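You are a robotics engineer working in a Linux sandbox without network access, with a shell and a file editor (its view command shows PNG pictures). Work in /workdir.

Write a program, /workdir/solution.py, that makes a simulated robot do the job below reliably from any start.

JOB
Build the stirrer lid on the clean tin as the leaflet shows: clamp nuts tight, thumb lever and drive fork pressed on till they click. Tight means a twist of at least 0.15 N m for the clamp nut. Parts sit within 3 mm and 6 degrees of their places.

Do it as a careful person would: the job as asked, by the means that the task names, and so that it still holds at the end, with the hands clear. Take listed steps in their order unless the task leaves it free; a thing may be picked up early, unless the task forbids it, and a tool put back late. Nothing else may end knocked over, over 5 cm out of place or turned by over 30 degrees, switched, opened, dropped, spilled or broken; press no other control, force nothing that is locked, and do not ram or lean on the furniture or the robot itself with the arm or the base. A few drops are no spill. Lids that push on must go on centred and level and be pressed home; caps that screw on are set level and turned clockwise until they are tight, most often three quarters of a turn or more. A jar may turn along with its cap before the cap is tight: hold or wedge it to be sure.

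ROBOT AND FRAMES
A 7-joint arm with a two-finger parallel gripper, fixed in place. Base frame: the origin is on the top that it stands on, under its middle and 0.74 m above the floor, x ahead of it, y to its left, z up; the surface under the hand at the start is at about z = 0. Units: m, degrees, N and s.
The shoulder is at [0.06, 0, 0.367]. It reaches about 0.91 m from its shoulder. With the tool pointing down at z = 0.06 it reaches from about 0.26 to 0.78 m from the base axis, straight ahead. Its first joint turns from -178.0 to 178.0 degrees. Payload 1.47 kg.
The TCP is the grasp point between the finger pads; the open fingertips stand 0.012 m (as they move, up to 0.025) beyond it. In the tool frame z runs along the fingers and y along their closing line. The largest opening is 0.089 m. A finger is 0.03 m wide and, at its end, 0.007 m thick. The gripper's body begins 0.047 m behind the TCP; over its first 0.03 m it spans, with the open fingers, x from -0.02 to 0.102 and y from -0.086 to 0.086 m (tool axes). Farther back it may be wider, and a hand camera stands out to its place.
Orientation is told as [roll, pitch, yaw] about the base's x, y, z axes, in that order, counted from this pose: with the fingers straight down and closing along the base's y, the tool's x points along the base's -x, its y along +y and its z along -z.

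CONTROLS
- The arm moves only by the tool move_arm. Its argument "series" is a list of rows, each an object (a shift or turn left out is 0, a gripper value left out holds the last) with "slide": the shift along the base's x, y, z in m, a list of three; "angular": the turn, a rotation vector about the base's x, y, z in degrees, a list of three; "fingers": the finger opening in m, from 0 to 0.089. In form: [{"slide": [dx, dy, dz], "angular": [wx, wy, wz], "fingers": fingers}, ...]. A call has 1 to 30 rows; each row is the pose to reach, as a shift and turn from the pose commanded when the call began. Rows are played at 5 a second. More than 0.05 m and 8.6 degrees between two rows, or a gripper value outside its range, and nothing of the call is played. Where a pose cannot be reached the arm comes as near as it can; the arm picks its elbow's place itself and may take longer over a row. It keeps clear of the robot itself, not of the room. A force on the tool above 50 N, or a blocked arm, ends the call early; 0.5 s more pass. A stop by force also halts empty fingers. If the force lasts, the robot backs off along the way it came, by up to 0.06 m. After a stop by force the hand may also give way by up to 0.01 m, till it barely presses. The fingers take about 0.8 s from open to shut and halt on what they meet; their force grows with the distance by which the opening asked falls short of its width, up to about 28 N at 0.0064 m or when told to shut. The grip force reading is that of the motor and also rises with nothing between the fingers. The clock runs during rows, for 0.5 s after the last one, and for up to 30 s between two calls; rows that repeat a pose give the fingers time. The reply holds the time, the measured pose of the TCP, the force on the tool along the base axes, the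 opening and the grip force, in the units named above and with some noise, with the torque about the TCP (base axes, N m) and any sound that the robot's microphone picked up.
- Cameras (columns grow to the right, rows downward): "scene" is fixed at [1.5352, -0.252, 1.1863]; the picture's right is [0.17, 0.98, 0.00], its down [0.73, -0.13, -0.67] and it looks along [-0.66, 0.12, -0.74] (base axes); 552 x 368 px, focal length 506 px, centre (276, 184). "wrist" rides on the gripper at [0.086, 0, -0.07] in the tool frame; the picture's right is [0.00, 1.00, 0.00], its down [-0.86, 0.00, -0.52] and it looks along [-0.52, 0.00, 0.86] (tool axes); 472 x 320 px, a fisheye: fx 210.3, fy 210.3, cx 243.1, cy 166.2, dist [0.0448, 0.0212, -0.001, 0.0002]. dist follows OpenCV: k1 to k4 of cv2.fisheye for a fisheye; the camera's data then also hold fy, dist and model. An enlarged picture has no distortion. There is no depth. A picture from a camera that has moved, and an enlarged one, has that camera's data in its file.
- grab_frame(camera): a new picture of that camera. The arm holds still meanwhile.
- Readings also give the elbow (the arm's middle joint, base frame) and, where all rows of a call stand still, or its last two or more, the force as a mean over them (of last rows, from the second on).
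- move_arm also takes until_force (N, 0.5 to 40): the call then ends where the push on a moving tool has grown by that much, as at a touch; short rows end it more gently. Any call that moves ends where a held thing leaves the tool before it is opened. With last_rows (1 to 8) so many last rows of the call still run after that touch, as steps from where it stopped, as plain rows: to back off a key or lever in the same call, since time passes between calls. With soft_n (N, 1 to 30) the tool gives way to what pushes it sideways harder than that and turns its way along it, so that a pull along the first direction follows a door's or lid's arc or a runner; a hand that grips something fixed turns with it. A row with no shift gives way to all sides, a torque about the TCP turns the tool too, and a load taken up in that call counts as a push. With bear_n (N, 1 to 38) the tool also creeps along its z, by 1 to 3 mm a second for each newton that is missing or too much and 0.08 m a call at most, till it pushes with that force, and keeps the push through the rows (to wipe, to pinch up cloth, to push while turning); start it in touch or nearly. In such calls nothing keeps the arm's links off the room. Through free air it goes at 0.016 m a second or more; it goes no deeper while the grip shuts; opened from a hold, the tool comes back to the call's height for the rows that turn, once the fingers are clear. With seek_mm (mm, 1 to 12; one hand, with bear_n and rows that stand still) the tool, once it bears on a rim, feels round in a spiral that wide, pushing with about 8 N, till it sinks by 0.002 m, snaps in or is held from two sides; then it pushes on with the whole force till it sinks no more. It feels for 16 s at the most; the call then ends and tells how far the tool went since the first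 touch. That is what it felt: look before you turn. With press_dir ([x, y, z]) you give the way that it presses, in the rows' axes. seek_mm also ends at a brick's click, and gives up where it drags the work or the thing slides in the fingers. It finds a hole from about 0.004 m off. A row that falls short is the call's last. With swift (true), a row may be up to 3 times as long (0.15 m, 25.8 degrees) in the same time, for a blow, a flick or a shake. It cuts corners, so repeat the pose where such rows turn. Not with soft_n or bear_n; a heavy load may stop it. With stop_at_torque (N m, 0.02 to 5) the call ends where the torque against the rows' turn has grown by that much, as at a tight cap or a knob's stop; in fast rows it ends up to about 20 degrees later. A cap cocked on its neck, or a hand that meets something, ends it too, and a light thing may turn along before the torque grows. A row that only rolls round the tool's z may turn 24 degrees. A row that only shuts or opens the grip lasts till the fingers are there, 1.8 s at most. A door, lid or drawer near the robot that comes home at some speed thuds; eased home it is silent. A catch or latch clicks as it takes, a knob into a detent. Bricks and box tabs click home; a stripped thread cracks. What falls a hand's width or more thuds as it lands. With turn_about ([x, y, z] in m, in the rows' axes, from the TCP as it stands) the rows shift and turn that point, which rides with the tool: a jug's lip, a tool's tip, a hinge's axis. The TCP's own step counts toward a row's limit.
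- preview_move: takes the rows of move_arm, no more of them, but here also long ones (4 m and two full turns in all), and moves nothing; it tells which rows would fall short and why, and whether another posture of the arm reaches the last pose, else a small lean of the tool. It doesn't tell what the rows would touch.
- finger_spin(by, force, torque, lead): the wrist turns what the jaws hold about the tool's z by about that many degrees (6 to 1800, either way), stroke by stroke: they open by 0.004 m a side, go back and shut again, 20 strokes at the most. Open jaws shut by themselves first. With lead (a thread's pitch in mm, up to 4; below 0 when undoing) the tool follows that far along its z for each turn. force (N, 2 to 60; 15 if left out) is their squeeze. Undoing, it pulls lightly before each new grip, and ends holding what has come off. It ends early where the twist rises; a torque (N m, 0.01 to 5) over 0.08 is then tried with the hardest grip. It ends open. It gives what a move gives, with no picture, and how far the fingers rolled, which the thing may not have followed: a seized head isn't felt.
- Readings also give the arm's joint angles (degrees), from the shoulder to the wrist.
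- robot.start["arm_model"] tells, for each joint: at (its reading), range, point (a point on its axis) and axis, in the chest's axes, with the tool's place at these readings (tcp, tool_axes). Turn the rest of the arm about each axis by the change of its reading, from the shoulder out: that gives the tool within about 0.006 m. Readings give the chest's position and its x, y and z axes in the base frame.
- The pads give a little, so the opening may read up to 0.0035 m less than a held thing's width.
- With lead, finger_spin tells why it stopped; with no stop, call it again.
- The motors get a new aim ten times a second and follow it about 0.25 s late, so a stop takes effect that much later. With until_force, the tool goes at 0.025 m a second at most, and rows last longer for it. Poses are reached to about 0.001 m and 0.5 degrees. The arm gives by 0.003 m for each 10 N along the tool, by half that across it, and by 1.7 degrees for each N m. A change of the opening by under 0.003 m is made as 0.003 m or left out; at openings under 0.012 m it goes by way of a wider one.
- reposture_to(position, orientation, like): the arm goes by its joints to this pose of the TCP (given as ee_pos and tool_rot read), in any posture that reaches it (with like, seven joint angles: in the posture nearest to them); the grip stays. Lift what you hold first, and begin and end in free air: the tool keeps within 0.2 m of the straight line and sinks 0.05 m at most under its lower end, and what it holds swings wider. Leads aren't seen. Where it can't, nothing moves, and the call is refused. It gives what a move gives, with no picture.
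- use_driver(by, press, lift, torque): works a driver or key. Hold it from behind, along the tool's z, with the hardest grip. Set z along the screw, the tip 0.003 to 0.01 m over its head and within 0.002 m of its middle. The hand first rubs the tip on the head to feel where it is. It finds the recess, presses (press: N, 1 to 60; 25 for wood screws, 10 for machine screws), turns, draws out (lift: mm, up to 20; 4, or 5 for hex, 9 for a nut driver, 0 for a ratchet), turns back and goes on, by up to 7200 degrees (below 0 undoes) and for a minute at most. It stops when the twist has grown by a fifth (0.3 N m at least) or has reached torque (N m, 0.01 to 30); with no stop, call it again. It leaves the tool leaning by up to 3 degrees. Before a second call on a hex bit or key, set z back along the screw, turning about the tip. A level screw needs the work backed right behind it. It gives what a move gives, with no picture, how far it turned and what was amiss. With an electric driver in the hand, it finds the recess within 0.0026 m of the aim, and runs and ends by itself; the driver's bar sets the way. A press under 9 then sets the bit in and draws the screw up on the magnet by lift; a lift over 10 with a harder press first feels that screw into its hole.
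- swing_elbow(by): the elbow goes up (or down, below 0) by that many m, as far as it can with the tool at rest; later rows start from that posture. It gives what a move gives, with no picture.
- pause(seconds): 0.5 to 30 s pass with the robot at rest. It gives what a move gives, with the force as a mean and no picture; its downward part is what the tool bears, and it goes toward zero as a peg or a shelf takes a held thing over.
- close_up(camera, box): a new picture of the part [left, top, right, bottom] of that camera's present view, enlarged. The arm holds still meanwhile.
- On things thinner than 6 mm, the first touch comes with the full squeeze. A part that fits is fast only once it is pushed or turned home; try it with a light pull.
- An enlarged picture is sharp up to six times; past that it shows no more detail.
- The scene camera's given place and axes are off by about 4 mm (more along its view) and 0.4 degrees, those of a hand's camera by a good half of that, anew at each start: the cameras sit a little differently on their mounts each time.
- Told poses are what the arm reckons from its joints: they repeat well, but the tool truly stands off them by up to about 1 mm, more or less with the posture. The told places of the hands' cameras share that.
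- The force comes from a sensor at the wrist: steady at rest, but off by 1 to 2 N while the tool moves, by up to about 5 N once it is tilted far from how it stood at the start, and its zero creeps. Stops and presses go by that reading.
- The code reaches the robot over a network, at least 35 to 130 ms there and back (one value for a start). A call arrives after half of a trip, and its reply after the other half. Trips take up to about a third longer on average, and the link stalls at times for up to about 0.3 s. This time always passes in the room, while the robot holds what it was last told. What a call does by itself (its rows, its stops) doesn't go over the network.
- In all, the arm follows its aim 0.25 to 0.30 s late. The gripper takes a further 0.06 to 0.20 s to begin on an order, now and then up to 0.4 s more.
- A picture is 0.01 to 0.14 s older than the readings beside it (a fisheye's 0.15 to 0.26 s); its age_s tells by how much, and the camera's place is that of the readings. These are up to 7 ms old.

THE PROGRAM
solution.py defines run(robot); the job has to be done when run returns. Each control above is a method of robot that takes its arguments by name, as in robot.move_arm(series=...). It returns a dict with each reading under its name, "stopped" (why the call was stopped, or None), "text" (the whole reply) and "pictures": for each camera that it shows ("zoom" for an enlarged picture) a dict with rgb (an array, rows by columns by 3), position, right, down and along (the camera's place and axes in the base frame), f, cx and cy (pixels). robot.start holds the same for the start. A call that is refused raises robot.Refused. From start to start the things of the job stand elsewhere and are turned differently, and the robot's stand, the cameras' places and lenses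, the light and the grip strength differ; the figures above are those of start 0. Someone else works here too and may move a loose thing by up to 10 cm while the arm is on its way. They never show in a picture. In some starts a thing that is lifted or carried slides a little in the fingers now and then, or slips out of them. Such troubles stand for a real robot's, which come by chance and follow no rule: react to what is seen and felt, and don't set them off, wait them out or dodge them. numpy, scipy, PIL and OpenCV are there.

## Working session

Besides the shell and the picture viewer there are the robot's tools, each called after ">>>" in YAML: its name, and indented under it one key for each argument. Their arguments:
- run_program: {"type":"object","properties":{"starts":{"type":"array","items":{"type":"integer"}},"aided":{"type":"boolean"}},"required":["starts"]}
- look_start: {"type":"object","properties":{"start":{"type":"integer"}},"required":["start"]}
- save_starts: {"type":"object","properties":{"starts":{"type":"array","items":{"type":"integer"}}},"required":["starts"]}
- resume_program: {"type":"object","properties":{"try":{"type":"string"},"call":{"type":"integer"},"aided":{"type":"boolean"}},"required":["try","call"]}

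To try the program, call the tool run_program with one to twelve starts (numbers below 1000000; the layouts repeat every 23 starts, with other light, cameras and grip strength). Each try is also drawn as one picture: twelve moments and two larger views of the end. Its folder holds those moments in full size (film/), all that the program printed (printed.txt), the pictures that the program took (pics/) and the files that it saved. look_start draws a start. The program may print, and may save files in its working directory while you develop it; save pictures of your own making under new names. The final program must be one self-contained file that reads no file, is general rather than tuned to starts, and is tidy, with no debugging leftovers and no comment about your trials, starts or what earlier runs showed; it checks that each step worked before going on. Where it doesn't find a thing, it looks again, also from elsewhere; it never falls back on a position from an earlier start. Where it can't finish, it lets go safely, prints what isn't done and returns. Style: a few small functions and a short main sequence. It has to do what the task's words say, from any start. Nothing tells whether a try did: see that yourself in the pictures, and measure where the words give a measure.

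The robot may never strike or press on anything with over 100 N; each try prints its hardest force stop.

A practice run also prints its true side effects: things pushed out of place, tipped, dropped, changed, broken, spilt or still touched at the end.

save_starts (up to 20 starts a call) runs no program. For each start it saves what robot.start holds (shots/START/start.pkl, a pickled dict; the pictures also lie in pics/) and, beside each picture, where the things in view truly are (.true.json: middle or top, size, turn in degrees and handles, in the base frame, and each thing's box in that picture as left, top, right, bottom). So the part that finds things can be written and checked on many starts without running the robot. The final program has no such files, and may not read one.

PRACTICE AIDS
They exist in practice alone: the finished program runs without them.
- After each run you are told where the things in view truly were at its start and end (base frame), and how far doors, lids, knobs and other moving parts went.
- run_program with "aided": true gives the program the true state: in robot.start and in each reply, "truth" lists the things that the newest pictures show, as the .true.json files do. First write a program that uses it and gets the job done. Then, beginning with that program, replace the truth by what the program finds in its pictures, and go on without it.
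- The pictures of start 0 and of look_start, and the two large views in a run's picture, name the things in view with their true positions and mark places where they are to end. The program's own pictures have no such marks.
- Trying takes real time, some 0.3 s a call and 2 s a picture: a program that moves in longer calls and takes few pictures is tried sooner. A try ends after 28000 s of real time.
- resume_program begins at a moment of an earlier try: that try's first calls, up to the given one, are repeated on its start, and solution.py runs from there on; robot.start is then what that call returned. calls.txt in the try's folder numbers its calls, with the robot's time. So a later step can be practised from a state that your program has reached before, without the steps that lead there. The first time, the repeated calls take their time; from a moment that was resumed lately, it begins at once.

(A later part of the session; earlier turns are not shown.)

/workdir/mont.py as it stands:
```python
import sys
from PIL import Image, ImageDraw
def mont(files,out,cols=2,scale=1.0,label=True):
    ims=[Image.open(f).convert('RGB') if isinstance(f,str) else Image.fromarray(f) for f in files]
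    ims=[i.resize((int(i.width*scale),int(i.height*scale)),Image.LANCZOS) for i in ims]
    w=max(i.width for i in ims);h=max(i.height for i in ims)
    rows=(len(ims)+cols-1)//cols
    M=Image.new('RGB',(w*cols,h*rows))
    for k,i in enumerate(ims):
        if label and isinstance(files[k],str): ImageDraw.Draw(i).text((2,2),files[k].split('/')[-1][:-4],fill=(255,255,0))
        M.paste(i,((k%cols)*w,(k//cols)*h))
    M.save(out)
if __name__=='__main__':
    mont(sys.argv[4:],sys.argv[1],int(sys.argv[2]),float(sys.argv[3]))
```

```bash
cd /workdir && cat src/e_plan.py src/f_bench.py
```

```text
# ---------------------------------------------------------------- planning

@lru_cache(64)
def height_patch(shape, flat_pose):
    """The first cell of a patch of mm cells that covers a shape, and the shape's height over each."""
    T = np.reshape(flat_pose, (4, 4))
    points = carry(T, shape.points)
    low, high = np.floor(points.min(0)).astype(int) - 2, np.ceil(points.max(0)).astype(int) + 2
    tops = np.stack(np.meshgrid(*map(np.arange, low[:2] + 0.5, high[:2]), high[2], indexing="ij"), -1)
    starts, ends = (carry(inv(T), tops.reshape(-1, 3) - Z * drop) for drop in (0, high[2] - low[2]))
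    return low[:2], np.maximum(high[2] - shape.free_way(starts, ends), 0).reshape(tops.shape[:2])


class Relief:
    """The heights of things over the table in mm cells. The hand comes and goes from above, so it only has to stay over these."""
    CORNER, SIZE = np.array([-300, -1000]), np.array([1600, 2000])

    def __init__(self, things):
        self.heights, self.grown = np.zeros(self.SIZE, np.float32), {}
        for thing in things:
            first, patch = height_patch(thing.kind.shape, tuple(thing.pose.flat))
            (x, y), (nx, ny) = first - self.CORNER, patch.shape
            self.heights[x:x + nx, y:y + ny] = np.maximum(self.heights[x:x + nx, y:y + ny], patch)

    def under(self, points, margin):
        """The greatest height within the margin of each point."""
        if margin not in self.grown:
            form = cv2.MORPH_ELLIPSE if margin < 10 else cv2.MORPH_RECT
            self.grown[margin] = cv2.dilate(self.heights, cv2.getStructuringElement(form, (2 * margin + 1,) * 2))
        x, y = np.moveaxis(np.clip(points[..., :2] - self.CORNER, 0, self.SIZE - 1).astype(int), -1, 0)
        return self.grown[margin][x, y]

    def room(self, points, margin):
        """How far the lowest of the points is over all that lies within the margin of it."""
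        return (points[..., 2] - self.under(points, margin)).min(-1)


GAP = 4  # the room left between a thing and each open pad
FINGER_SKIN = np.vstack([finger_shape(2 * GAP).skin(9), Shape(*finger_shape(2 * GAP).blocks[:8], step=2.5).points])
FINGER_SKIN = FINGER_SKIN[(np.arange(len(FINGER_SKIN)) % 3 == 0) | (FINGER_SKIN[:, 2] > 0)]
PALM_SKIN = PALM.skin(11)
PALM_PROFILE = cv2.convexHull(np.float32(PALM_SKIN[:, ::2].copy()))[:, 0]


def finger_points(tools, widths):
    """Points on the fingers at each tool pose, open round things of these widths."""
    widths = np.reshape(widths, (-1, 1, 1))
    spread = np.sign(FINGER_SKIN[:, 1:2]) * widths / 2 * tools[:, None, :3, 1]
    return carry(tools, FINGER_SKIN) + spread + (fingertip(widths) - fingertip(2 * GAP)) * tools[:, None, :3, 2]


def hand_room(relief, tools, widths, margin=14):
    """How far the hand stays over all that is near it."""
    return np.minimum(relief.room(finger_points(tools, widths), margin), relief.room(carry(tools, PALM_SKIN), margin))


def arm_room(model, relief, joints):
    """How far forearm and wrist stay over things in these postures."""
    elbow, wrist = model.forward(joints)[1][:, [3, 5]].transpose(1, 0, 2)
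    return relief.room(np.stack([elbow + share * (wrist - elbow) for share in np.linspace(0, 1, 6)], 1), 65) - 65


def rough_cost(model, tools, widths):
    """What speaks against tool poses before any things are thought of: the table, the tilt, the reach and the wrist's twist."""
    x, z, out = tools[:, :3, 0], tools[:, :3, 2], tools[:, :3, 3] - model.shoulder
    tips = tools[:, 2, 3] + fingertip(widths) * z[:, 2] - 16 * np.abs(x[:, 2])
    palm = tools[:, 2, 3] + (tools[:, 2, :3:2] @ PALM_PROFILE.T).min(1)
    tilt = np.degrees(np.arccos(np.clip(-z[:, 2], -1, 1)))
    twist = np.sum(unit(x * (1, 1, 0)) * unit(out * (1, 1, 0)), 1)
    wrist = norm(out - 265 * z, axis=1)
    cost = (tilt / 45) ** 2 + 0.2 * (1 - twist) + 0.5 * np.maximum(3.5 - tips, 0) + (np.maximum(wrist - 620, 0) / 60) ** 2
    return np.where((tips > 1.8) & (palm > 6) & (tilt < 92) & (np.abs(tools[:, 2, 1]) < 0.05) & (wrist < 730), cost, np.inf)


def close_cost(model, relief, tools, widths, known):
    """What more speaks against tool poses: nearness to things, and whether the arm gets there and up again."""
    fingers = finger_points(tools, widths)
    cost = np.where(relief.room(fingers, 1) > 1.2, 1.5 * (relief.room(fingers, 2) < 1.5) + 0.5 * (relief.room(fingers, 3) < 1.7), np.inf)
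    free = np.flatnonzero(np.isfinite(cost))
    cost[free[relief.room(carry(tools[free], PALM_SKIN), 7) < 6]] = np.inf
    free = np.flatnonzero(np.isfinite(cost))
    keys = [np.round(T[:3] * (20, 20, 20, 0.1)).astype(int).tobytes() for T in tools[free]]  # like poses are solved once
    fresh = {key: index for key, index in zip(keys, free) if key not in known}
    if fresh:
        low, width = tools[list(fresh.values())], widths[list(fresh.values())]
        high = low.copy()
        high[:, 2, 3] += np.maximum(60, 45 - hand_room(relief, low, width))
        joints, reached = model.postures(np.vstack([low, high]))
        strain = np.where(reached & (arm_room(model, relief, joints) > 0), (joints[:, 6] / 3) ** 6, np.inf)
        bend = joints[:, 5].reshape(2, -1)  # a straight wrist whirls round on a straight way
        known.update(zip(fresh, strain.reshape(2, -1).sum(0) + 3 * ((bend.min(0) < 0.25) & (bend.max(0) > -0.25))))
    cost[free] += [known[key] for key in keys]
    return cost


@lru_cache(None)
def grasps_of(kind):
    """Tool poses in a thing's frame for its pinches, with their widths and with costs for a scant hold."""
    poses, widths, costs = [], [], []
    offsets = np.array([(x, 0, depth) for x in range(-12, 13, 3) for depth in (-1, 0, 1, 2, 3, 4, 5, 6.5, 8, 10, 12, 15, 18)])
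    for (axis, width, face, cost), sign, angle in itertools.product(kind.pinches, (1, -1), np.arange(0, 360, 6.5)):
        y = sign * axis
        z = carry(turned(y, (angle + 182) % 364 - 182), unit(np.cross(np.cross(y, -Z if abs(y[2]) < 0.9 else X), y)))
        R = np.c_[np.cross(y, z), y, z]
        on_pad = ((face - face.mean(0)) @ R)[None] + offsets[:, None] * (1, 1, -1)
        held = np.clip(np.minimum(np.minimum(16 - np.abs(on_pad[..., 0]), -on_pad[..., 2]), 38 + on_pad[..., 2]) / 1.5, 0, 1).mean(1)
        good = held > 0.36
        T = np.tile(np.eye(4), (good.sum(), 1, 1))
        T[:, :3, :3], T[:, :3, 3] = R, face.mean(0) - (offsets[good] * (1, 1, -1) + Z * fingertip(width)) @ R.T
        poses.append(T)
        widths.append(np.full(len(T), width))
        costs.append((cost + 4 * (1 - held) ** 2 + (offsets[:, 0] / 16) ** 2 + offsets[:, 2] / 100)[good])
    return tuple(map(np.concatenate, (poses, widths, costs)))


Move = namedtuple("Move", "cost grasp width end")


def best_move(model, reliefs, grasps, start, ends, end_costs):
    """The best grasp with which a thing can be taken at its pose and left at one of the ends."""
    poses, widths, costs = grasps
    first = costs + rough_cost(model, start @ poses, widths)
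    poses, widths, first = (a[np.isfinite(first)] for a in (poses, widths, first))
    second = np.array([cost + rough_cost(model, end @ poses, widths) for end, cost in zip(ends, end_costs)])
    second = second.reshape(len(ends), len(poses)).T
    first_known, second_known, postures = np.zeros(first.shape, bool), np.zeros(second.shape, bool), ({}, {})
    for _ in range(150 if second.size else 0):
        total = first + second.min(1)
        top = np.argsort(total)[:min(400, np.isfinite(total).sum())]
        if not len(top):
            break
        if not first_known[top[0]]:
            fresh = top[~first_known[top]]
            first[fresh] += close_cost(model, reliefs[0], start @ poses[fresh], widths[fresh], postures[0])
            first_known[fresh] = True
            continue
        if second_known[top[0], end := second[top[0]].argmin()]:
            return Move(total[top[0]], poses[top[0]], widths[top[0]], ends[end])
        top = top[first_known[top]]
        total = np.where(second_known[top], np.inf, first[top, None] + second[top])
        g, e = np.unravel_index(np.argsort(total, None)[:min(500, np.isfinite(total).sum())], total.shape)
        second[top[g], e] += close_cost(model, reliefs[1], ends[e] @ poses[top[g]], widths[top[g]], postures[1])
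        second_known[top[g], e] = True
    return None


def free_spots(model, table, relief, thing):
    """A few roomy spots within easy reach and inside the table's known outline, with a cost for each."""
    size = min(thing.kind.shape.radius, 60)
    spots = np.array([(x, y, 0) for x in range(0, 800, 20) for y in range(-700, 700, 20)
                      if cv2.pointPolygonTest(table, (x, y), True) > size / 2], float).reshape(-1, 3)
    room = cv2.distanceTransform(np.uint8(relief.heights == 0), cv2.DIST_L2, 3)[tuple((spots[:, :2] - relief.CORNER).astype(int).T)]
    reach = norm((spots - model.shoulder)[:, :2], axis=1)
    costs = (np.maximum(60 + size - room, 0) / 30) ** 2 + ((reach - 480) / 160) ** 2 + norm(spots - thing.middle, axis=1) / 600
    costs += relief.under(spots, 65) > 60
    costs[(room < size + 12) | (reach > 680)] = np.inf
    best = []
    while len(best) < 8 and np.isfinite(costs).any():
        best.append((spots[costs.argmin()], costs.min()))
        costs[norm(spots - best[-1][0], axis=1) < 60] = np.inf
    return best


def stations(spots, relief, shape, rest):
    """The poses in which a thing can be left on the spots, and their costs."""
    pairs = list(itertools.product(spots, range(0, 360, 20)))
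    poses = np.reshape([pose(spot, Z * yaw) @ rest for (spot, _), yaw in pairs], (-1, 4, 4))
    clear = relief.under(carry(poses, shape.points), 8).max(1) == 0
    return poses[clear], np.array([cost for (_, cost), _ in pairs])[clear]


def next_move(model, table, things, thing, goals, grasps, fitting):
    """The move that brings the thing to one of the goals with one of the fitting grasps or, failing that, nearer to that.

    Nearer is a more upright rest on the table, or the same rest in a place and turn from which one can go on."""
    kind, reliefs = thing.kind, (Relief(things), Relief([other for other in things if other is not thing]))
    spots = free_spots(model, table, reliefs[1], thing)
    own = min(kind.rests, key=lambda rest: norm(rest[2, :3] - thing.pose[2, :3]))
    targets = [(tuple(a[fitting] for a in grasps), goals, np.zeros(len(goals)))]
    for rest in kind.rests:
        if rest[2, 2] > own[2, 2] + 0.1:
            ends, costs = stations(spots, reliefs[1], kind.shape, rest)
            targets.append((grasps, ends, costs + 5 - 4 * rest[2, 2]))
    moves = []
    for choice, ends, costs in targets:
        moves += filter(None, [best_move(model, reliefs, choice, thing.pose, ends, costs)])
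        if moves and moves[-1].cost < 3:
            return moves[-1]
    ends, prices = stations(spots, reliefs[1], kind.shape, own)
    costs = prices + 12 + 8 * (norm(ends[:, :3, 3] - thing.pose[:3, 3], axis=1) < 30)
    for (choice, aims, further), price in itertools.product(targets, np.unique(prices)[:3]):
        here = np.flatnonzero(prices == price)
        if len(aims) and (back := best_move(model, reliefs[1:] * 2, choice, aims[further.argmin()], ends[here], prices[here])):
            index = np.abs(ends - back.end).sum((1, 2)).argmin()
            costs[index] = min(costs[index], 2 + back.cost + further.min())
    moves += filter(None, [best_move(model, reliefs, grasps, thing.pose, ends, costs)])
    return min(moves, key=lambda move: move.cost, default=None)


# ---------------------------------------------------------------- moving and looking

class Setback(Exception):
    """Something did not go as it should."""


SURE = 0.3  # the least score of a thing that is seen close by


class Bench:
    """The things as last seen, and the ways to move and look among them."""

    def __init__(self, robot):
        self.arm = Arm(robot)
        self.model = self.arm.model
        self.things = [Thing(Kind("stand", STAND), pose(), loose=False)]
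        self.table = None  # an outline that surely lies on the table
        self.held, self.hold, self.width = None, None, 0  # what is in the hand, its pose there, and its width
        self.grasp, self.shunned = pose(), []  # the last grasp, and those that came before a setback
        self.last_seen = {}  # for each kind, where one went missing

    def all(self, name):
        return [thing for thing in self.things if thing.kind.name == name]

    def without(self, thing):
        return [other for other in self.things if other is not thing]

    def lose(self, thing, why):
        """Forgets where the thing is, so that it will be looked for."""
        self.things, self.held = self.without(thing), None
        self.last_seen[thing.kind] = thing.middle
        raise Setback(f"the {thing.kind.name} {why}")

    def check(self, stopped=None):
        """Keeps track of the held thing, and raises a setback if it is gone or the arm was stopped."""
        if self.held:
            if stopped:
                self.arm.wait(1)
            self.held.pose = self.arm.pose @ self.hold
            if self.arm.opening < self.width - 5:
                self.lose(self.held, "slipped out of the hand")
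        if stopped:
            raise Setback(f"the arm stopped: {stopped}")

    def move(self, goal, step=30.0, touch=None):
        """A straight move; with a touch in newtons, it tells whether that ended it."""
        stopped = self.arm.line(goal, step, **({"until_force": touch} if touch else {}))
        touched = bool(stopped) and "as much as was asked" in stopped
        self.check(None if touched else stopped)
        return touched

    def room(self, relief, tools):
        """How far the hand and its load stay over all that is near them."""
        room = hand_room(relief, tools, np.full(len(tools), max(self.arm.opening - 2 * GAP, 0)))
        if self.held:
            room = np.minimum(room, relief.room(carry(tools @ self.hold, self.held.kind.shape.points), 14))
        return room

    def way(self, relief, goal):
        """Postures that lead to the goal over all things, as low as may be."""
        for height in (0, 120, 200, 280, 360, 440, 520):
            stops = [self.arm.joints]
            for T, least in [(self.arm.pose, height), (goal, height), (goal, 0)]:
                inward = unit((self.model.shoulder - T[:3, 3]) * (1, 1, 0))
                pulls = (0, 50, 100, -50, 150, -100, 200) if least > T[2, 3] else (0,)
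                joints, reached = self.model.postures([pose(pull * inward + max(least - T[2, 3], 0) * Z) @ T for pull in pulls])
                if reached.any() and (least > T[2, 3] or len(stops) > 1 or T is goal):
                    stops.append(joints[reached.argmax()])
            legs = [(a, b) for a, b in zip(stops, stops[1:]) if np.abs(a - b).max() > 0.002]
            passed = np.vstack([stops[-1], *(np.linspace(a, b, 2 + int(np.abs(a - b).max() / 0.04))[1:] for a, b in legs)])
            if reached[0] and self.room(relief, self.model.forward(passed)[0]).min() > 15 and arm_room(self.model, relief, passed).min() > -5:
                return [q for a, b in legs for q in np.linspace(a, b, 2 + int(np.abs((a - b) * (2, 2, 2, 2, 2, 2, 1)).max() / 2))[1:]]
        raise Setback("the arm finds no way")

    def travel(self, goal, opening=None):
        """Goes straight up, across by the joints and straight down to the goal."""
        relief = Relief(self.without(self.held))
        if (lift := 28 - self.room(relief, self.arm.pose[None])[0]) > 2:
            self.move(raised(self.arm.aim, lift))
        if opening is not None and abs(opening - self.arm.opening) > 1:
            self.arm.grip(opening)
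        for joints in self.way(relief, raised(goal, max(28 - self.room(relief, goal[None])[0], 0))):
            self.check(self.arm.swing(joints))
        self.move(goal)

    def picture(self, points, margin, pixels=1030):
        """A picture from where the hand is of these points and so many mm round them."""
        seen = carry(inv(self.arm.pose @ CAMERA), points)
        rays, pad = seen[:, :2] / np.maximum(seen[:, 2:], 20), margin / max(seen[:, 2].min(), 60)
        low, high = np.clip(rays.min(0) - pad, -0.9, 0.7), np.clip(rays.max(0) + pad, -0.7, 0.85)
        return self.arm.photo(low, high, min(1250, pixels / (high - low).max()))

    def viewpoints(self, target, distance):
        """Tool poses from which the camera has a free view of the target, the nearest first."""
        relief = Relief(self.without(self.held))
        tools = np.array([pose(target, Z * yaw) @ turned(Y, tilt) @ DOWN @ pose(-carry(CAMERA, distance * np.array([0, -0.1, 1])))
                          for yaw in range(0, 360, 20) for tilt in (-15, 0, 20, 45)])
        joints, good = self.model.postures(tools)
        good &= (self.room(relief, tools) > 25) & (arm_room(self.model, relief, joints) > 10) & (np.abs(joints[:, 6]) < 2.7)
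        sights = np.stack([target + share * ((tools @ CAMERA)[:, :3, 3] - target) for share in np.linspace(0.25, 1, 30)], 1)
        costs = norm(joints - self.arm.joints, axis=1) + 5 * (relief.room(sights, 7) < 0) + 3 * (1 + tools[:, 2, 2])
        return tools[good][np.argsort(costs[good])]

    def two_pictures(self, points, target, distance, pixels=1030):
        """Pictures of the points from two sides."""
        views, pictures = self.viewpoints(target, distance), []
        while len(views) and len(pictures) < 2:
            self.travel(views[0])
            pictures.append(self.picture(points, 5, pixels))
            views = views[norm((views @ CAMERA)[:, :3, 3] - pictures[-1].eye, axis=1) > 0.7 * distance]
        if not pictures:
            raise Setback("the hand cannot get a view")
        return pictures

    def lookout(self, reach, height, azimuth):
        return pose(self.model.shoulder * X, Z * azimuth) @ pose((reach, 0, height), Y * -18) @ turned(Z, 180) @ DOWN

    def overview(self, reach, height, azimuths):
        """Pictures of the whole table."""
        pictures = []
        for azimuth in azimuths if self.arm.pose[1, 3] > 0 else azimuths[::-1]:
            self.travel(self.lookout(reach, height, azimuth))
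            pictures.append(self.arm.photo((-0.62, -0.92), (0.62, 0.42), 770))
        return pictures

    def survey(self):
        """Finds all things, and how the camera sits on the hand."""
        self.move(raised(self.arm.pose, max(450 - self.arm.pose[2, 3], 0)))
        x, y, _ = self.arm.pose[:3, 3] - self.model.shoulder
        self.arm.swing(self.model.postures(self.lookout(460, 530, np.degrees(np.arctan2(y, x))))[0][0])
        pictures, camera = self.overview(*LOOKOUTS[0]), self.arm.camera
        camera.white += np.nanmedian(pictures[2].image[300:, :, 1:], (0, 1))
        for kind in KINDS.values():
            self.things += search(kind, pictures, self.things, TABLE_AREA, kind.count, kind.rests[:1])
            if kind.name == "jig":
                camera.white += np.nanmedian(surroundings(self.things[1], 25, pictures, self.things)[:, 1:], 0)
                fit(self.things[1], pictures, [], 4, mount_spread=MOUNT_SPREAD)
        self.calibrate(self.things[1], pictures)
        for thing in self.things[2:]:
            fit(thing, pictures, self.things, 3)
        self.table = cv2.convexHull(np.float32([thing.middle[:2] for thing in self.things[1:]]))

    def calibrate(self, jig, pictures):
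        """Looks at the jig from all round, which tells both its place and the camera's."""
        views, pictures = self.viewpoints(carry(jig.pose, np.array([15, 0, 110])), 230), list(pictures)
        joints = self.model.postures(views)[0]
        for twist, lean in zip(np.linspace(-2.6, 2.6, 6), itertools.cycle((-0.2, 0.3))):
            self.travel(views[np.argmin(np.abs(joints[:, 6] - twist) + np.abs(views[:, 2, 0] - lean))])
            pictures.append(self.picture(jig.points, 6))
        for reach in (4, 1.5):
            fit(jig, pictures, self.things, reach, (20, 20, 1, 0.2, 0.2, 20), mount_spread=MOUNT_SPREAD)

    def look_round(self, kind, spot, reach):
        """Looks from two sides for a thing of this kind within reach of a spot, and adds it if it is there."""
        corners = spot + (reach + kind.shape.radius) * np.array([X + Y, X - Y, Y - X, -X - Y])
        pictures = self.two_pictures(np.vstack([corners, spot + Z * kind.shape.radius]), spot, 150 + 1.1 * (reach + kind.shape.radius))
        found = search(kind, pictures, self.things, (spot - reach * (X + Y), spot + reach * (X + Y)), 1, kind.rests)
        self.things += [thing for thing in found if thing.score > SURE]
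        return any(thing.score > SURE for thing in found)

    def find(self, kind):
        """Finds a thing that is missing: near its last place, or else anywhere on the table."""
        if kind in self.last_seen and self.look_round(kind, self.last_seen[kind] * (1, 1, 0), 115):
            return
        for reach, height, azimuths in LOOKOUTS:
            for guess in search(kind, self.overview(reach, height, azimuths), self.things, TABLE_AREA, 3, kind.rests):
                if self.look_round(kind, guess.middle * (1, 1, 0), 25):
                    return
        raise Setback(f"a {kind.name} is nowhere to be seen")


LOOKOUTS = [(460, 530, (56, 28, 0, -28, -56)), (600, 450, (45, 22, 0, -22, -45)), (330, 450, (70, 35, 0, -35, -70))]
TABLE_AREA = (100, -750, 0), (980, 650, 0)
MOUNT_SPREAD = 2.5, 2.5, 2.5, 0.3, 0.3, 0.3
```

```bash
cd /workdir && cat src/g_job.py; cat dev_runs/h.py; cat devlib.py
```

```text
# ---------------------------------------------------------------- handling

FIRM = 1.5, 1, 0.1, 0.5, 1, 0.7  # how far off a thing may sit in the hand: level along the pads, across them, and upward
SLID = 0.15, 1, 5, 0.5, 5, 0.7
ON_TIN = 1, 1, 0.3, 0.1, 0.1, 0.7


def take(bench, thing, move):
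    """Looks at the thing from close by, grips it and lifts it a little."""
    arm, planned, pictures, bench.grasp = bench.arm, thing.middle, [], move.grasp
    bench.travel(raised(thing.pose @ move.grasp, 45), move.width + 2 * GAP)
    for height, reach in [(26, 5), (8, 2)]:
        pictures.append(bench.picture(thing.points, 10))
        if fit(thing, pictures, bench.things, reach, (20, 20, 0.5, 0.2, 0.2, 20)) < SURE:
            bench.lose(thing, "is not where it was")
        if norm(thing.middle - planned) > 4:
            raise Setback(f"the {thing.kind.name} has shifted")
        bench.move(raised(thing.pose @ move.grasp, height), 10)
    if bench.move(thing.pose @ move.grasp, 2, touch=5):
        bench.lose(thing, "cannot be reached as it seemed")
    arm.grip(0)
    if abs(arm.opening + 1 - move.width) > 3:
        arm.grip(move.width + 2 * GAP)
        bench.lose(thing, "was missed by the grip")
    bench.held, bench.hold, bench.width = thing, inv(move.grasp), move.width
    bench.check()
    see_hold(bench, bench.picture(thing.points, 10), carried=False)
    bench.move(raised(arm.aim, 25), 6)


def see_hold(bench, picture, carried=True):
    """Measures how the thing sits in the hand. A carried one may have slid down or swung."""
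    thing, tool = bench.held, bench.arm.pose
    pinch = pose(carry(tool, Z * 18), Z * np.degrees(np.arctan2(-tool[0, 1], tool[1, 1])))
    if carried:
        slips = [pinch @ pose(-drop * Z, swing * Y) @ inv(pinch) @ thing.pose for drop in (0, -4, 4, 8, 13) for swing in (0, -8, 8)]
        slid = best_fit(thing, slips, [picture], bench.things, SLID, pinch)
        change = inv(pinch) @ slid.pose @ inv(thing.pose) @ pinch
        say("   slid", p6(change), round(slid.score, 2))
        if slid.score > SURE and (abs(change[2, 3]) > 1.8 or abs(turn_of(change)[1]) * thing.kind.shape.radius > 80):
            say("SLID", p6(change), round(slid.score, 2))
            thing.pose = slid.pose
    fit(thing, [picture], bench.things, 3, FIRM, pinch)
    bench.hold = inv(tool) @ thing.pose


def release(bench):
    bench.held = None
    bench.arm.grip(bench.width + 2 * GAP - 1)
    bench.move(raised(bench.arm.aim, 30), 8)


def set_down(bench, end):
    """Leaves the held thing on the table."""
    bench.travel(raised(end @ inv(bench.hold), 25))
    see_hold(bench, bench.picture(bench.held.points, 10))
    bench.move(raised(end @ inv(bench.hold), 5), 10)
    bench.move(raised(end @ inv(bench.hold), -3), 0.7, touch=3)
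    bench.held.pose = end
    release(bench)


def put_away(bench):
    """Leaves the held thing on any free spot."""
    thing, relief = bench.held, Relief(bench.without(bench.held))
    spots = free_spots(bench.model, bench.table, relief, thing)
    ends, costs = map(np.concatenate, zip(*(stations(spots, relief, thing.kind.shape, rest) for rest in thing.kind.rests)))
    tools, widths = ends @ inv(bench.hold), np.full(len(ends), bench.width)
    costs = costs + rough_cost(bench.model, tools, widths)
    best = np.argsort(costs)[:100]
    costs = costs[best] + close_cost(bench.model, relief, tools[best], widths[best], {})
    set_down(bench, ends[best[costs.argmin()]])


# ---------------------------------------------------------------- the job

@dataclass
class Step:
    """A part goes to its place on the seat. Entry and stop are the heights over that place at which it begins to engage,
    and down to which it slides under a light push; the finish brings it home from there."""
    part: str
    seat: str
    place: np.ndarray
    entry: float
    stop: float = 0
    finish: object = None

    def goals(self, bench):
        """The poses that the part may have in the end."""
        fold = KINDS[self.part].fold
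        return np.array([bench.all(self.seat)[0].pose @ self.place @ turned(Z, 360 * k / fold) for k in range(fold)])

    def goal(self, bench, like):
        return min(self.goals(bench), key=lambda T: norm(T[:3, :3] - like[:3, :3]))

    def mounted(self, bench):
        """The part that has been put there, if any."""
        place = self.goals(bench)[0, :2, 3]
        return next((thing for thing in bench.all(self.part) if not thing.loose and norm(thing.pose[:2, 3] - place) < 15), None)


def fetch(bench, step):
    """Gets a loose part into the hand so that it can go to its place; tells the pose it is to have there."""
    kind, goals = KINDS[step.part], step.goals(bench)
    poses, widths, costs = grasps_of(kind)
    costs = costs + sum(2.0 * (np.sum(poses[:, :3, :3] * T[:3, :3], (1, 2)) > 2.95) for T in bench.shunned)
    fitting = (poses[:, 2, 2] < -0.999) & (norm(poses[:, :2, 3], axis=1) < 0.5) | (step.finish is not screw)
    while len(bench.all(step.part)) < kind.count:
        bench.find(kind)
    for _ in range(6):
        plans = [(next_move(bench.model, bench.table, bench.things, thing, goals, (poses, widths, costs), fitting), thing)
                 for thing in bench.all(step.part) if thing.loose]
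        move, thing = min((plan for plan in plans if plan[0]), key=lambda plan: plan[0].cost, default=(None, None))
        if not move:
            raise Setback(f"no {step.part} can be gripped")
        take(bench, thing, move)
        if np.abs(goals - move.end).sum((1, 2)).min() == 0:
            return move.end
        set_down(bench, move.end)
    raise Setback(f"the {step.part} does not come upright")


def line_up(bench, step, like):
    """Brings the held part just over its place by sight, with a first look from the side."""
    thing, seat, pictures = bench.held, bench.all(step.seat)[0], []

    def over(height, aside=0):
        return raised(step.goal(bench, like), step.entry + height) @ inv(bench.hold) @ pose(aside * Y)

    lift = 25 + max(8 - bench.room(Relief(bench.without(thing)), np.array([over(25, aside) for aside in (0, 12, 25)])).min(), 0)
    bench.travel(over(lift, 25))
    for height in (lift, 10, 3):
        wanted = carry(step.goal(bench, like), thing.kind.shape.points)
        around = seat.points[norm(seat.points - wanted.mean(0), axis=1) < 40]
        pictures.append(bench.picture(np.vstack([thing.points, wanted, around]), 8))
        fit(seat, pictures, bench.things, 2, ON_TIN)
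        see_hold(bench, pictures[-1])
        bench.move(over(height), 10)


def lower(bench, step):
    """Lowers the held part by feel as far as a light push takes it."""
    arm, free = bench.arm, bench.arm.force[2]

    def way_left():
        return bench.held.pose[2, 3] - step.goals(bench)[0, 2, 3] - step.stop

    for _ in range(3):
        bench.move(raised(arm.aim, -way_left() - 4), 1.2, touch=4)
        say("height", round(way_left(), 1))
        if (before := way_left()) < 1.2:
            return
        arm.feel()
        bench.check()
        say("felt", round(way_left(), 1), r1((inv(step.goal(bench, bench.held.pose)) @ bench.held.pose)[:2, 3]))
        if way_left() < 2.5:
            return
        if way_left() > before - 1.5:
            break
    bench.move(raised(arm.aim, 2))
    if arm.force[2] > free - 1.2:
        raise Setback(f"the {step.part} does not go in")
    bench.move(raised(arm.aim, -2))  # it pulls at its seat, so it has caught


def inspect(bench, step):
    """Looks at the mounted part from two sides; tells how high it stands over its place."""
    thing, seat = step.mounted(bench), bench.all(step.seat)[0]
    top = raised(bench.all("jig")[0].pose, 160)
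    points = np.vstack([thing.points, carry(top, 65 * np.array([X, Y, -X, -Y, Z / 2]) - 20 * Z)])
    pictures = bench.two_pictures(points, (top[:3, 3] + thing.points[thing.points[:, 2].argmax()]) / 2, 175, 515)
    fit(seat, pictures, bench.things, 2, ON_TIN)
    goal = step.goal(bench, thing.pose)
    seen = best_fit(thing, [thing.pose, *(raised(goal, h) for h in {0, 3, step.stop, step.entry})], pictures, bench.things, MOUNTED)
    thing.pose, thing.score = seen.pose, seen.score
    say("INSPECT", step.part, p6(inv(goal) @ thing.pose), round(seen.score, 2))
    watch(bench, pictures)
    if thing.score < SURE:
        bench.lose(thing, "is not seen in its place")
    for seal in bench.all("seal"):
        if not seal.loose:
            fit(seal, pictures, bench.things, 2, MOUNTED)
    off = inv(goal) @ thing.pose
    if norm(off[:2, 3]) > 2.7 or norm(turn_of(off)[:2 if thing.kind.fold == ROUND else 3]) > 5.5 or off[2, 3] > step.stop + 3:
        thing.loose = True
        raise Setback(f"the {step.part} does not sit right")
    return off[2, 3]


def press(bench, step, top, opening=0, yaw=90):
    """Pushes straight down on the part's top with the fingertips, harder and harder, till it clicks or is home."""
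    arm, thing = bench.arm, step.mounted(bench)
    tools = np.array([step.goals(bench)[0] @ pose(Z * (top + fingertip(opening)), Z * a) @ DOWN for a in (yaw, yaw + 180)])
    joints, reached = bench.model.postures(tools)
    home = tools[np.argmin(np.abs(joints[:, 6]) + 9 * ~reached)]
    bench.travel(raised(home, step.stop + 25), opening)
    free, clicks = arm.force, arm.clicks
    bench.move(raised(home, -3), 2, touch=4)
    while arm.clicks == clicks and (push := arm.force - free)[2] < 39 and arm.pose[2, 3] > home[2, 3] - 4:
        before = arm.pose[2, 3]
        bench.move(pose(0.1 * push * (1, 1, 0) - 2 * Z) @ arm.aim, 1)
        say("push", r1((arm.pose - home)[:3, 3]), r1(arm.force - free))
        if opening and before - arm.pose[2, 3] < 0.3 and before < home[2, 3] + 1 and push[2] > 15:
            break
    thing.pose = raised(step.goal(bench, thing.pose), max(arm.pose[2, 3] - home[2, 3], 0))
    bench.move(raised(pose((arm.pose - home)[:3, 3]) @ home, 1))
    if opening:
        arm.grip(opening + 5)
    bench.move(raised(arm.aim, 45))


def screw(bench, step):
    """Runs the nut down stroke by stroke, and then tightens it in small steps."""
    arm, nut = bench.arm, step.mounted(bench)
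    tool = pose(np.r_[step.goals(bench)[0, :2, 3], nut.pose[2, 3] + 18.5 + FINGERTIP]) @ DOWN
    tool = tool @ turned(Z, -150 - np.degrees(bench.model.postures(tool)[0][0, 6]))
    bench.travel(raised(tool, 20), 29)
    if bench.move(tool, 2, touch=5):
        raise Setback("the hand met the nut")
    idle, twists = [], []
    while len(idle) < 13:
        idle.append(arm.reply["ft_torque"][2])
        arm.grip(0)
        if arm.roll(280, 0.8, stop_at_torque=0.1):
            break
        arm.grip(29)
        arm.roll(-280, step=23.5)
    while len(twists) < 9 and np.sum(np.array(twists) > 0.19) < 2:
        arm.roll(4, step=2)
        twists.append(arm.reply["ft_torque"][2] - np.mean(idle))
    say("twists", len(idle), r1(np.array(twists) * 100))
    arm.grip(29)
    bench.move(raised(arm.aim, 30), 8)
    if np.sort(twists)[-2:].mean() < 0.16:
        nut.loose = max(twists) < 0.07
        raise Setback("the nut is not tight")
    nut.pose = step.goal(bench, nut.pose)


MOUNTED = 2, 2, 3, 2, 2, 4
SEALING = Step("seal", "lid", pose(Z * 32.5), 38, 34, partial(press, top=14, opening=13.5, yaw=0))
STEPS = [Step("paddle", "jig", pose(Z * 12), 120),
         Step("lid", "jig", pose(Z * 124.5), 70),
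         SEALING,
         *[Step("clamp", "lid", T @ pose((44, 0, 14)), 23) for T in STUDS],
         *[Step("nut", "lid", T @ pose((44, 0, 26)), 11, 6, screw) for T in STUDS],
         Step("slide", "lid", pose((-45.6, 0, 20)), 4.5),
         Step("spring", "lid", pose((61.9, 0, 25.5)), 10),
         Step("lever", "lid", pose((30, 0, 44)), 9, 1.5, partial(press, top=11.5)),
         Step("fork", "lid", pose(Z * 59.5), 11.5, 1.5, partial(press, top=18.9))]


def build(bench, step):
    """Does what is still to do of one step, and checks it."""
    if not step.mounted(bench):
        line_up(bench, step, fetch(bench, step))
        lower(bench, step)
        bench.held.loose = False
        release(bench)
    height = inspect(bench, step)
    if step.finish:
        step.finish(bench, step)
        height = inspect(bench, step)
    if height > 2.2:
        step.mounted(bench).loose = not step.finish
        raise Setback(f"the {step.part} stands too high")
    if (seal := SEALING.mounted(bench)) and seal.pose[2, 3] > SEALING.goals(bench)[0, 2, 3] + 1.3 and step.part != "fork":
        SEALING.finish(bench, SEALING)


def persist(bench, step):
    bench.shunned = []
    for _ in range(8):
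        try:
            if bench.held:
                put_away(bench)
            return build(bench, step)
        except Setback as setback:
            print(f"{setback}; trying again")
            say("SETBACK", setback)
            bench.shunned.append(bench.grasp)
    raise Setback(f"the {step.part} is not in place")
# ---- dev harness
import pickle, time, os, traceback
class Proxy:
    def __init__(s, r, n=0): s.r, s.n, s.start, s.Refused = r, n, r.start, r.Refused
    def __getattr__(s, k):
        f = getattr(s.r, k)
        def g(**kw):
            s.n += 1
            rep = f(**kw)
            LOG.write(f"{s.n} {k} {({a: b for a, b in kw.items() if a not in ('series', 'like', 'position', 'orientation', 'box')})} rows={len(kw.get('series', []))} "
                      + ' '.join(f"{a}={np.round(np.array(rep[a]) * m, 2).tolist()}" for a, m in [('t', 1), ('ee_pos', 1000), ('tool_rot', 1), ('ft_force', 1), ('mean force', 1), ('ft_torque', 1), ('width', 1000), ('gripper_force', 1)] if a in rep and k != 'close_up')
                      + (f" STOP {rep['stopped']}" if rep.get('stopped') else '') + (' SOUND ' + str(rep['sound']) if rep.get('sound') else '') + '\n'); LOG.flush()
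            if k in ('finger_spin',) or 'seek_mm' in kw or (rep.get('stopped') and 'until_force' not in kw): say('STOP', (rep['stopped'] or '')[:110])
            if 'heard' in rep: say('SOUND', {a: rep[a] for a in set(rep) - KEYS if 'joints allow' not in a and 'stopped in' not in a})
            return rep
        return g
KEYS = {'text', 'pictures', 'truth', 'joint angles', 'elbow', 'chest position', 'chest axes', 'stopped', 't', 'ee_pos', 'tool_rot', 'ft_force', 'mean force', 'ft_torque', 'width', 'gripper_force'}
LOG = open('log.txt', 'w'); DET = open('detail.txt', 'w'); PX = [None]; T0 = time.time()
def say(*a):
    DET.write(f"[{PX[0].n}] " + ' '.join(map(str, a)) + '\n'); DET.flush()
def r1(v): return np.round(np.array(v, float), 1).tolist()
def p6(T): return r1(T[:3, 3]) + r1(turn_of(T))
def dump(b, name):
    pickle.dump(dict(things=[(t.kind.name, t.pose, t.score, t.loose) for t in b.things[1:]], table=b.table, mount=b.arm.camera.mount, white=b.arm.camera.white, n=PX[0].n,
                     start={k: v for k, v in b.arm.robot.start.items()}), open(name, 'wb'))
def restore(robot, path):
    d = pickle.load(open(path, 'rb')); now = robot.start
    PX[0] = px = Proxy(robot, d['n']); px.start = d['start']
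    b = Bench(px); b.arm.wait(); b.arm.aim = b.arm.pose
    b.things += [Thing(KINDS[n], T, s, l) for n, T, s, l in d['things']]; b.table = d['table']; b.arm.camera.mount, b.arm.camera.white = d['mount'], d['white']
    return b
_fit = fit; QUIET = [0]
def fit(thing, pictures, others, reach, *a, **k):
    T = thing.pose; m = thing.middle; s = _fit(thing, pictures, others, reach, *a, **k)
    if not QUIET[0]:
        ax = a[1][:3, :3] if len(a) > 1 else np.eye(3)
        say(f"  fit {thing.kind.name} n{len(pictures)} s{s:.2f} d{r1((thing.middle - m) @ ax)} r{r1(turn_of(thing.pose @ inv(T)) @ ax)} at{r1(thing.middle)}" + (' hand' if len(a) > 1 else ''))
        if len(pictures) < 4:
            p = pictures[-1]
            pickle.dump((p.image.astype(np.float16), p.told, p.camera.mount, p.camera.white, p.focal, p.centre, p.tool, p.opening, thing.kind.name, T, thing.pose, [(t.kind.name, t.pose) for t in others[1:] if t is not thing]),
                        open(f'f{PX[0].n:04d}_{thing.kind.name.split()[-1]}.pkl', 'wb'))
    return s
_search = search
def search(*a, **k):
    QUIET[0] += 1; f = _search(*a, **k); QUIET[0] -= 1
    say('  search', a[0].name, [(round(float(t.score), 2), r1(t.middle)) for t in f]); return f
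_best_fit = best_fit
def best_fit(*a, **k):
    QUIET[0] += 1; f = _best_fit(*a, **k); QUIET[0] -= 1
    return f
_next_move = next_move
def next_move(model, table, things, thing, *a, **k):
    m = _next_move(model, table, things, thing, *a, **k); t = lambda T: round(np.degrees(np.arccos(np.clip(-T[2, 2], -1, 1))) * np.sign(T[2, 0] + 1e-9))
    say('  plan', thing.kind.name, r1(thing.middle), m and f"c{m.cost:.1f} w{m.width:.0f} t{t(thing.pose @ m.grasp)}/{t(m.end @ m.grasp)} to{r1(m.end[:3, 3])} at{r1(carry(inv(m.grasp), thing.kind.shape.middle))}"); return m
_line = Arm.line
def _l(s, goal, step=30., **o):
    r = _line(s, goal, step, **o)
    if o or norm((s.pose - goal)[:3, 3]) > .6: say(f"  line {o.get('until_force', '')} left{r1(s.pose[:3, 3] - goal[:3, 3])} f{r1(s.force)} w{s.opening:.1f} {(r or '')[:30]} {s.reply.get('sound') or ''}")
    return r
Arm.line = _l
_grip = Arm.grip
def _g(s, o):
    _grip(s, o); say(f"  grip {o:.1f} -> {s.opening:.1f} {s.reply['gripper_force']}N f{r1(s.force)}")
Arm.grip = _g
def watch(b, pictures):
    QUIET[0] += 1; out = []
    for s in STEPS[2:]:
        if b.all('lid') and not b.all('lid')[0].loose and (t := s.mounted(b)):
            u = _best_fit(t, [t.pose], pictures, b.things, MOUNTED); o = inv(s.goal(b, u.pose)) @ u.pose
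            out.append(f"{s.part[:3]}({norm(o[:2, 3]):.1f} z{o[2, 3]:.1f}" + (f" y{turn_of(o)[2]:.0f}" if t.kind.fold < 9 else '') + f" s{u.score * 10:.0f})")
    QUIET[0] -= 1; say('WATCH', *out)
def begin(robot):
    PX[0] = Proxy(robot); b = Bench(PX[0]); b.survey(); say('mount', p6(b.arm.camera.mount)); dump(b, 'st0.pkl'); print('survey', PX[0].n, round(time.time() - T0)); return b
def steps(b, first, last):
    for k in range(first, last):
        say('STEP', k, STEPS[k].part)
        try: persist(b, STEPS[k])
        except Exception as e:
            print('step', k, 'failed', repr(e), PX[0].n); say(traceback.format_exc()); return
        dump(b, f'st{k + 1}.pkl'); t = [t for t in b.things if t.kind.name == STEPS[k].part and not t.loose]
        G = b.all(STEPS[k].seat)[0].pose @ STEPS[k].place; t = min(t, key=lambda t: norm(t.pose[:3, 3] - G[:3, 3]))
        print(k, STEPS[k].part, f'n{PX[0].n} {time.time() - T0:.0f}s s{t.score:.2f}', p6(inv(G) @ t.pose))
import pickle,json,glob,time,sys
import numpy as np
from mont import mont
def rgb(logim,g=.8): return (255*np.clip((np.exp(np.nan_to_num(logim.astype(np.float32)))-12)/255,0,1)**g).astype(np.uint8)
NAMES={'stirrer paddle':'paddle','stirrer lid':'lid','shaft seal':'seal','rim clamp':'clamp','pouring slide':'slide','lever spring':'spring','clamp nut':'nut','thumb lever':'lever','drive fork':'fork','clamp rest':'rest','leaflet':'leaflet'}
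def truth(s):
    L=[]
    for f in sorted(glob.glob(f'/workdir/shots/{s}/pics/*.true.json')):
        for t in json.load(open(f))['things']:
            if not any(t['centre']==u['centre'] for u in L): L.append(t)
    return [(NAMES.get(t['name'],t['name']),np.array(t['centre'])*1000,t['yaw']) for t in L]
import cv2
def load_over(s):
    import core
    mount=core.Camera()
    return [core.Picture(a[0].astype(np.float32),a[1],mount,*a[3:]) for a in pickle.load(open(f'/workdir/runs/008_start{s}/over.pkl','rb'))]
def draw(p,things,k=1,g=.8,col=(0,255,0)):
    import core
    im=cv2.resize(rgb(logs(p),g),None,fx=k,fy=k,interpolation=cv2.INTER_CUBIC)
    for t in things:
        P,_=core.seen_edges(t,p,things)
        for u in (p.project(core.carry(t.pose,P))+.5)*k-.5: cv2.circle(im,tuple(np.round(u*16).astype(int)),10,col,-1,cv2.LINE_AA,4)
    return im
def yaw(T): return np.degrees(np.arctan2(T[1,0],T[0,0]))

def logs(p):
    m,a,b=np.moveaxis(p.image,-1,0);G=m-(a-b)/3
    return np.dstack([G+a,G,G-b])
def load_fit(path):
    import core
    im,told,mount,white,focal,centre,tool,opening,name,T0,T1,oth=pickle.load(open(path,'rb'))
    p=core.Picture(np.zeros((4,4,3),np.float32),told,core.Camera(mount,white),focal,centre,tool,opening);p.image=im.astype(np.float32)
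    return p,core.Thing(core.KINDS[name],T1),T0,[core.Thing(core.KINDS[n],T) for n,T in oth]
def show(paths,out='/workdir/tmp/a.png',size=520,cols=3,edges=True,g=.65):
    import core
    ims=[]
    for f in paths:
        p,t,T0,oth=load_fit(f);k=size/max(p.image.shape[:2])
        im=cv2.resize(rgb(logs(p),g),None,fx=k,fy=k,interpolation=cv2.INTER_AREA if k<1 else cv2.INTER_CUBIC)
        if edges:
            P,_=core.seen_edges(t,p,oth)
            for u in (p.project(core.carry(t.pose,P))+.5)*k-.5: cv2.circle(im,tuple(np.round(u*16).astype(int)),10,(0,255,0),-1,cv2.LINE_AA,4)
        c=np.zeros((size,size,3),np.uint8);c[:im.shape[0],:im.shape[1]]=im[:size,:size];cv2.putText(c,f.split('/')[-1][:-4],(4,14),0,.5,(255,255,0));ims.append(c)
    while len(ims)%cols:ims.append(ims[0]*0)
    cv2.imwrite(out,np.vstack([np.hstack(ims[i:i+cols]) for i in range(0,len(ims),cols)])[...,::-1])

def offline(path,joints=None):
    import core
    d=pickle.load(open(path,'rb'))
    class R: start=d['start']
    b=core.Bench(R);b.things+=[core.Thing(core.KINDS[n],T,s,l) for n,T,s,l in d['things']];b.table=d['table']
    if joints is not None:
        b.arm.joints=joints;b.arm.pose=b.arm.aim=b.model.forward(joints[None])[0][0]
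    return b
def r1(v): return np.round(np.array(v, float), 1).tolist()
```

```bash
cd /workdir && cat ev.py lg.py sh.py ed.py build.py; ls runs/022_start0 | grep -v '^f0' ; for s in 0 1 2; do echo == $s; python3 ev.py 022_start$s 0 9999 'SETBACK|STEP|STOP' | cut -c1-200 | head -70; done
```

```text
import sys,re,glob
d=glob.glob(f'runs/{sys.argv[1]}*')[0];lo,hi=(int(sys.argv[2]),int(sys.argv[3])) if len(sys.argv)>3 else (0,99999)
pat=sys.argv[4] if len(sys.argv)>4 else 'SLID|height|felt|SETBACK|SOUND|STEP|search|twists'
last=None
for l in open(d+'/detail.txt'):
    m=re.match(r'\[(\d+)\]\s+(.*)',l)
    if m and lo<=int(m[1])<=hi and re.search(pat,m[2]) and m[2]!=last:
        last=m[2];print(m[1],m[2].replace(', ',' ')[:170])
import sys,re,glob
d=glob.glob(f'runs/{sys.argv[1]}*')[0]
for l in open(d+'/log.txt'):
    if int(sys.argv[2])<=int(l.split()[0])<=int(sys.argv[3]) and 'close_up' not in l:
        l=re.sub(r'ft_force=\[[^]]*\] mean force','f',l);l=re.sub(r'ft_torque=\[[^]]*\]|t=[\d.]+ |\{\} |ee_pos=|tool_rot=|gripper_force=|; the commanded.*','',l)
        print(l.strip().replace(', ',' ').replace('move_arm','m').replace('reposture_to','R').replace('width=','w')[:190])
from devlib import *
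a=sys.argv[1:];d=glob.glob(f'runs/{a[0]}*')[0];raw='raw' in a;size=([int(x[1:]) for x in a if x[0]=='@'] or [520])[0]
F=[sorted(glob.glob(f'{d}/f{int(x.split(":")[0]):04d}_{(x+":").split(":")[1]}*'))[0] for x in a[1:] if x[0].isdigit()]
show(F,edges=not raw,size=size,cols=min(len(F),1600//size))
def sub(f,*pairs):
    p='/workdir/'+f;s=open(p).read()
    for a,b in zip(pairs[::2],pairs[1::2]):
        assert a in s,(f,a)
        s=s.replace(a,b)
    open(p,'w').write(s)
def between(f,a,b,new):
    p='/workdir/'+f;s=open(p).read();i=s.index(a);j=s.index(b,i+1) if b else len(s)
    open(p,'w').write(s[:i]+new+s[j:])
import sys,glob
s=''.join(open(f).read() for f in sorted(glob.glob('/workdir/src/*.py')))
open('/workdir/core.py','w').write(s)
if len(sys.argv)>1:
    s+='\n\n'+open('/workdir/dev_runs/h.py').read()+'def run(robot):\n'+''.join('    '+l+'\n' for l in '\n'.join(sys.argv[1:]).split('\n'))
open('/workdir/solution.py','w').write(s)
calls.txt
detail.txt
f1002_lid.pkl
f1002_seal.pkl
f1049_lid.pkl
f1049_seal.pkl
f1070_nut.pkl
f1072_nut.pkl
f1076_nut.pkl
f1081_nut.pkl
f1090_nut.pkl
f1092_nut.pkl
f1096_nut.pkl
f1101_nut.pkl
f1110_nut.pkl
f1112_nut.pkl
f1116_nut.pkl
f1121_nut.pkl
f1130_nut.pkl
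f1132_nut.pkl
f1136_nut.pkl
f1141_nut.pkl
f1150_nut.pkl
f1152_nut.pkl
f1156_nut.pkl
f1161_nut.pkl
f1170_nut.pkl
f1172_nut.pkl
f1176_nut.pkl
f1181_nut.pkl
f1190_nut.pkl
f1192_nut.pkl
f1196_nut.pkl
f1201_nut.pkl
f1210_nut.pkl
f1212_nut.pkl
f1216_nut.pkl
film
film.png
log.txt
pics
printed.txt
solution.py
st0.pkl
st1.pkl
st2.pkl
st3.pkl
st4.pkl
st5.pkl
st6.pkl
st7.pkl
st8.pkl
st9.pkl
== 0
69 STEP 0 paddle
123 STEP 1 lid
176 STEP 2 seal
240 STOP stopped in row 3: the held thing left the tool; the commanded pose is now the measured one
240 SETBACK the arm stopped: stopped in row 3: the held thing left the tool; the commanded pose is now the measured one
258 STOP stopped in row 1: the force on the tool passed its limit at 50 N (the readings are from after the stop); the c
258 SETBACK the arm stopped: stopped in row 1: the force on the tool passed its limit at 50 N (the readings are from after the stop); the commanded pose is now the measured o
284 STEP 3 clamp
327 STEP 4 clamp
371 STEP 5 clamp
386 SETBACK the arm finds no way
410 STOP the force on the tool passed its limit at 76 N (the readings are from after the stop); the commanded pose is n
411 SETBACK the arm stopped: the force on the tool passed its limit at 76 N (the readings are from after the stop); the commanded pose is now the measured one
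467 STEP 6 clamp
511 STEP 7 nut
526 SETBACK the arm finds no way
726 STOP stopped in row 2: it sank and bears again or is held from two sides; the commanded pose is now the measured o
768 STOP stopped in row 10: the torque grew by the amount asked; the commanded pose is now the measured one
783 STEP 8 nut
797 SETBACK the arm finds no way
993 STOP stopped in row 2: it sank and bears again or is held from two sides; the commanded pose is now the measured o
1036 STOP stopped in row 11: the torque grew by the amount asked; the commanded pose is now the measured one
1063 STEP 9 nut
1078 SETBACK the arm finds no way
== 1
69 STEP 0 paddle
117 STEP 1 lid
168 STEP 2 seal
243 STEP 3 clamp
247 SETBACK the clamp is not where it was
292 STOP stopped in row 2: it sank and bears again or is held from two sides; the commanded pose is now the measured o
301 STEP 4 clamp
344 STEP 5 clamp
387 STEP 6 clamp
426 STEP 7 nut
528 STOP stopped in row 11: the torque grew by the amount asked; the commanded pose is now the measured one
541 STEP 8 nut
670 STOP stopped in row 10: the torque grew by the amount asked; the commanded pose is now the measured one
686 STEP 9 nut
812 STOP stopped in row 11: the torque grew by the amount asked; the commanded pose is now the measured one
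824 STEP 10 nut
838 SETBACK the arm finds no way
== 2
69 STEP 0 paddle
123 STEP 1 lid
177 STEP 2 seal
235 STOP stopped in row 3: the held thing left the tool; the commanded pose is now the measured one
235 SETBACK the arm stopped: stopped in row 3: the held thing left the tool; the commanded pose is now the measured one
258 STOP stopped in row 2: the held thing left the tool; the commanded pose is now the measured one
258 SETBACK the arm stopped: stopped in row 2: the held thing left the tool; the commanded pose is now the measured one
284 STOP stopped in row 3: the held thing left the tool; the commanded pose is now the measured one
284 SETBACK the arm stopped: stopped in row 3: the held thing left the tool; the commanded pose is now the measured one
291 SETBACK the seal is not seen in its place
378 SETBACK the arm finds no way
```

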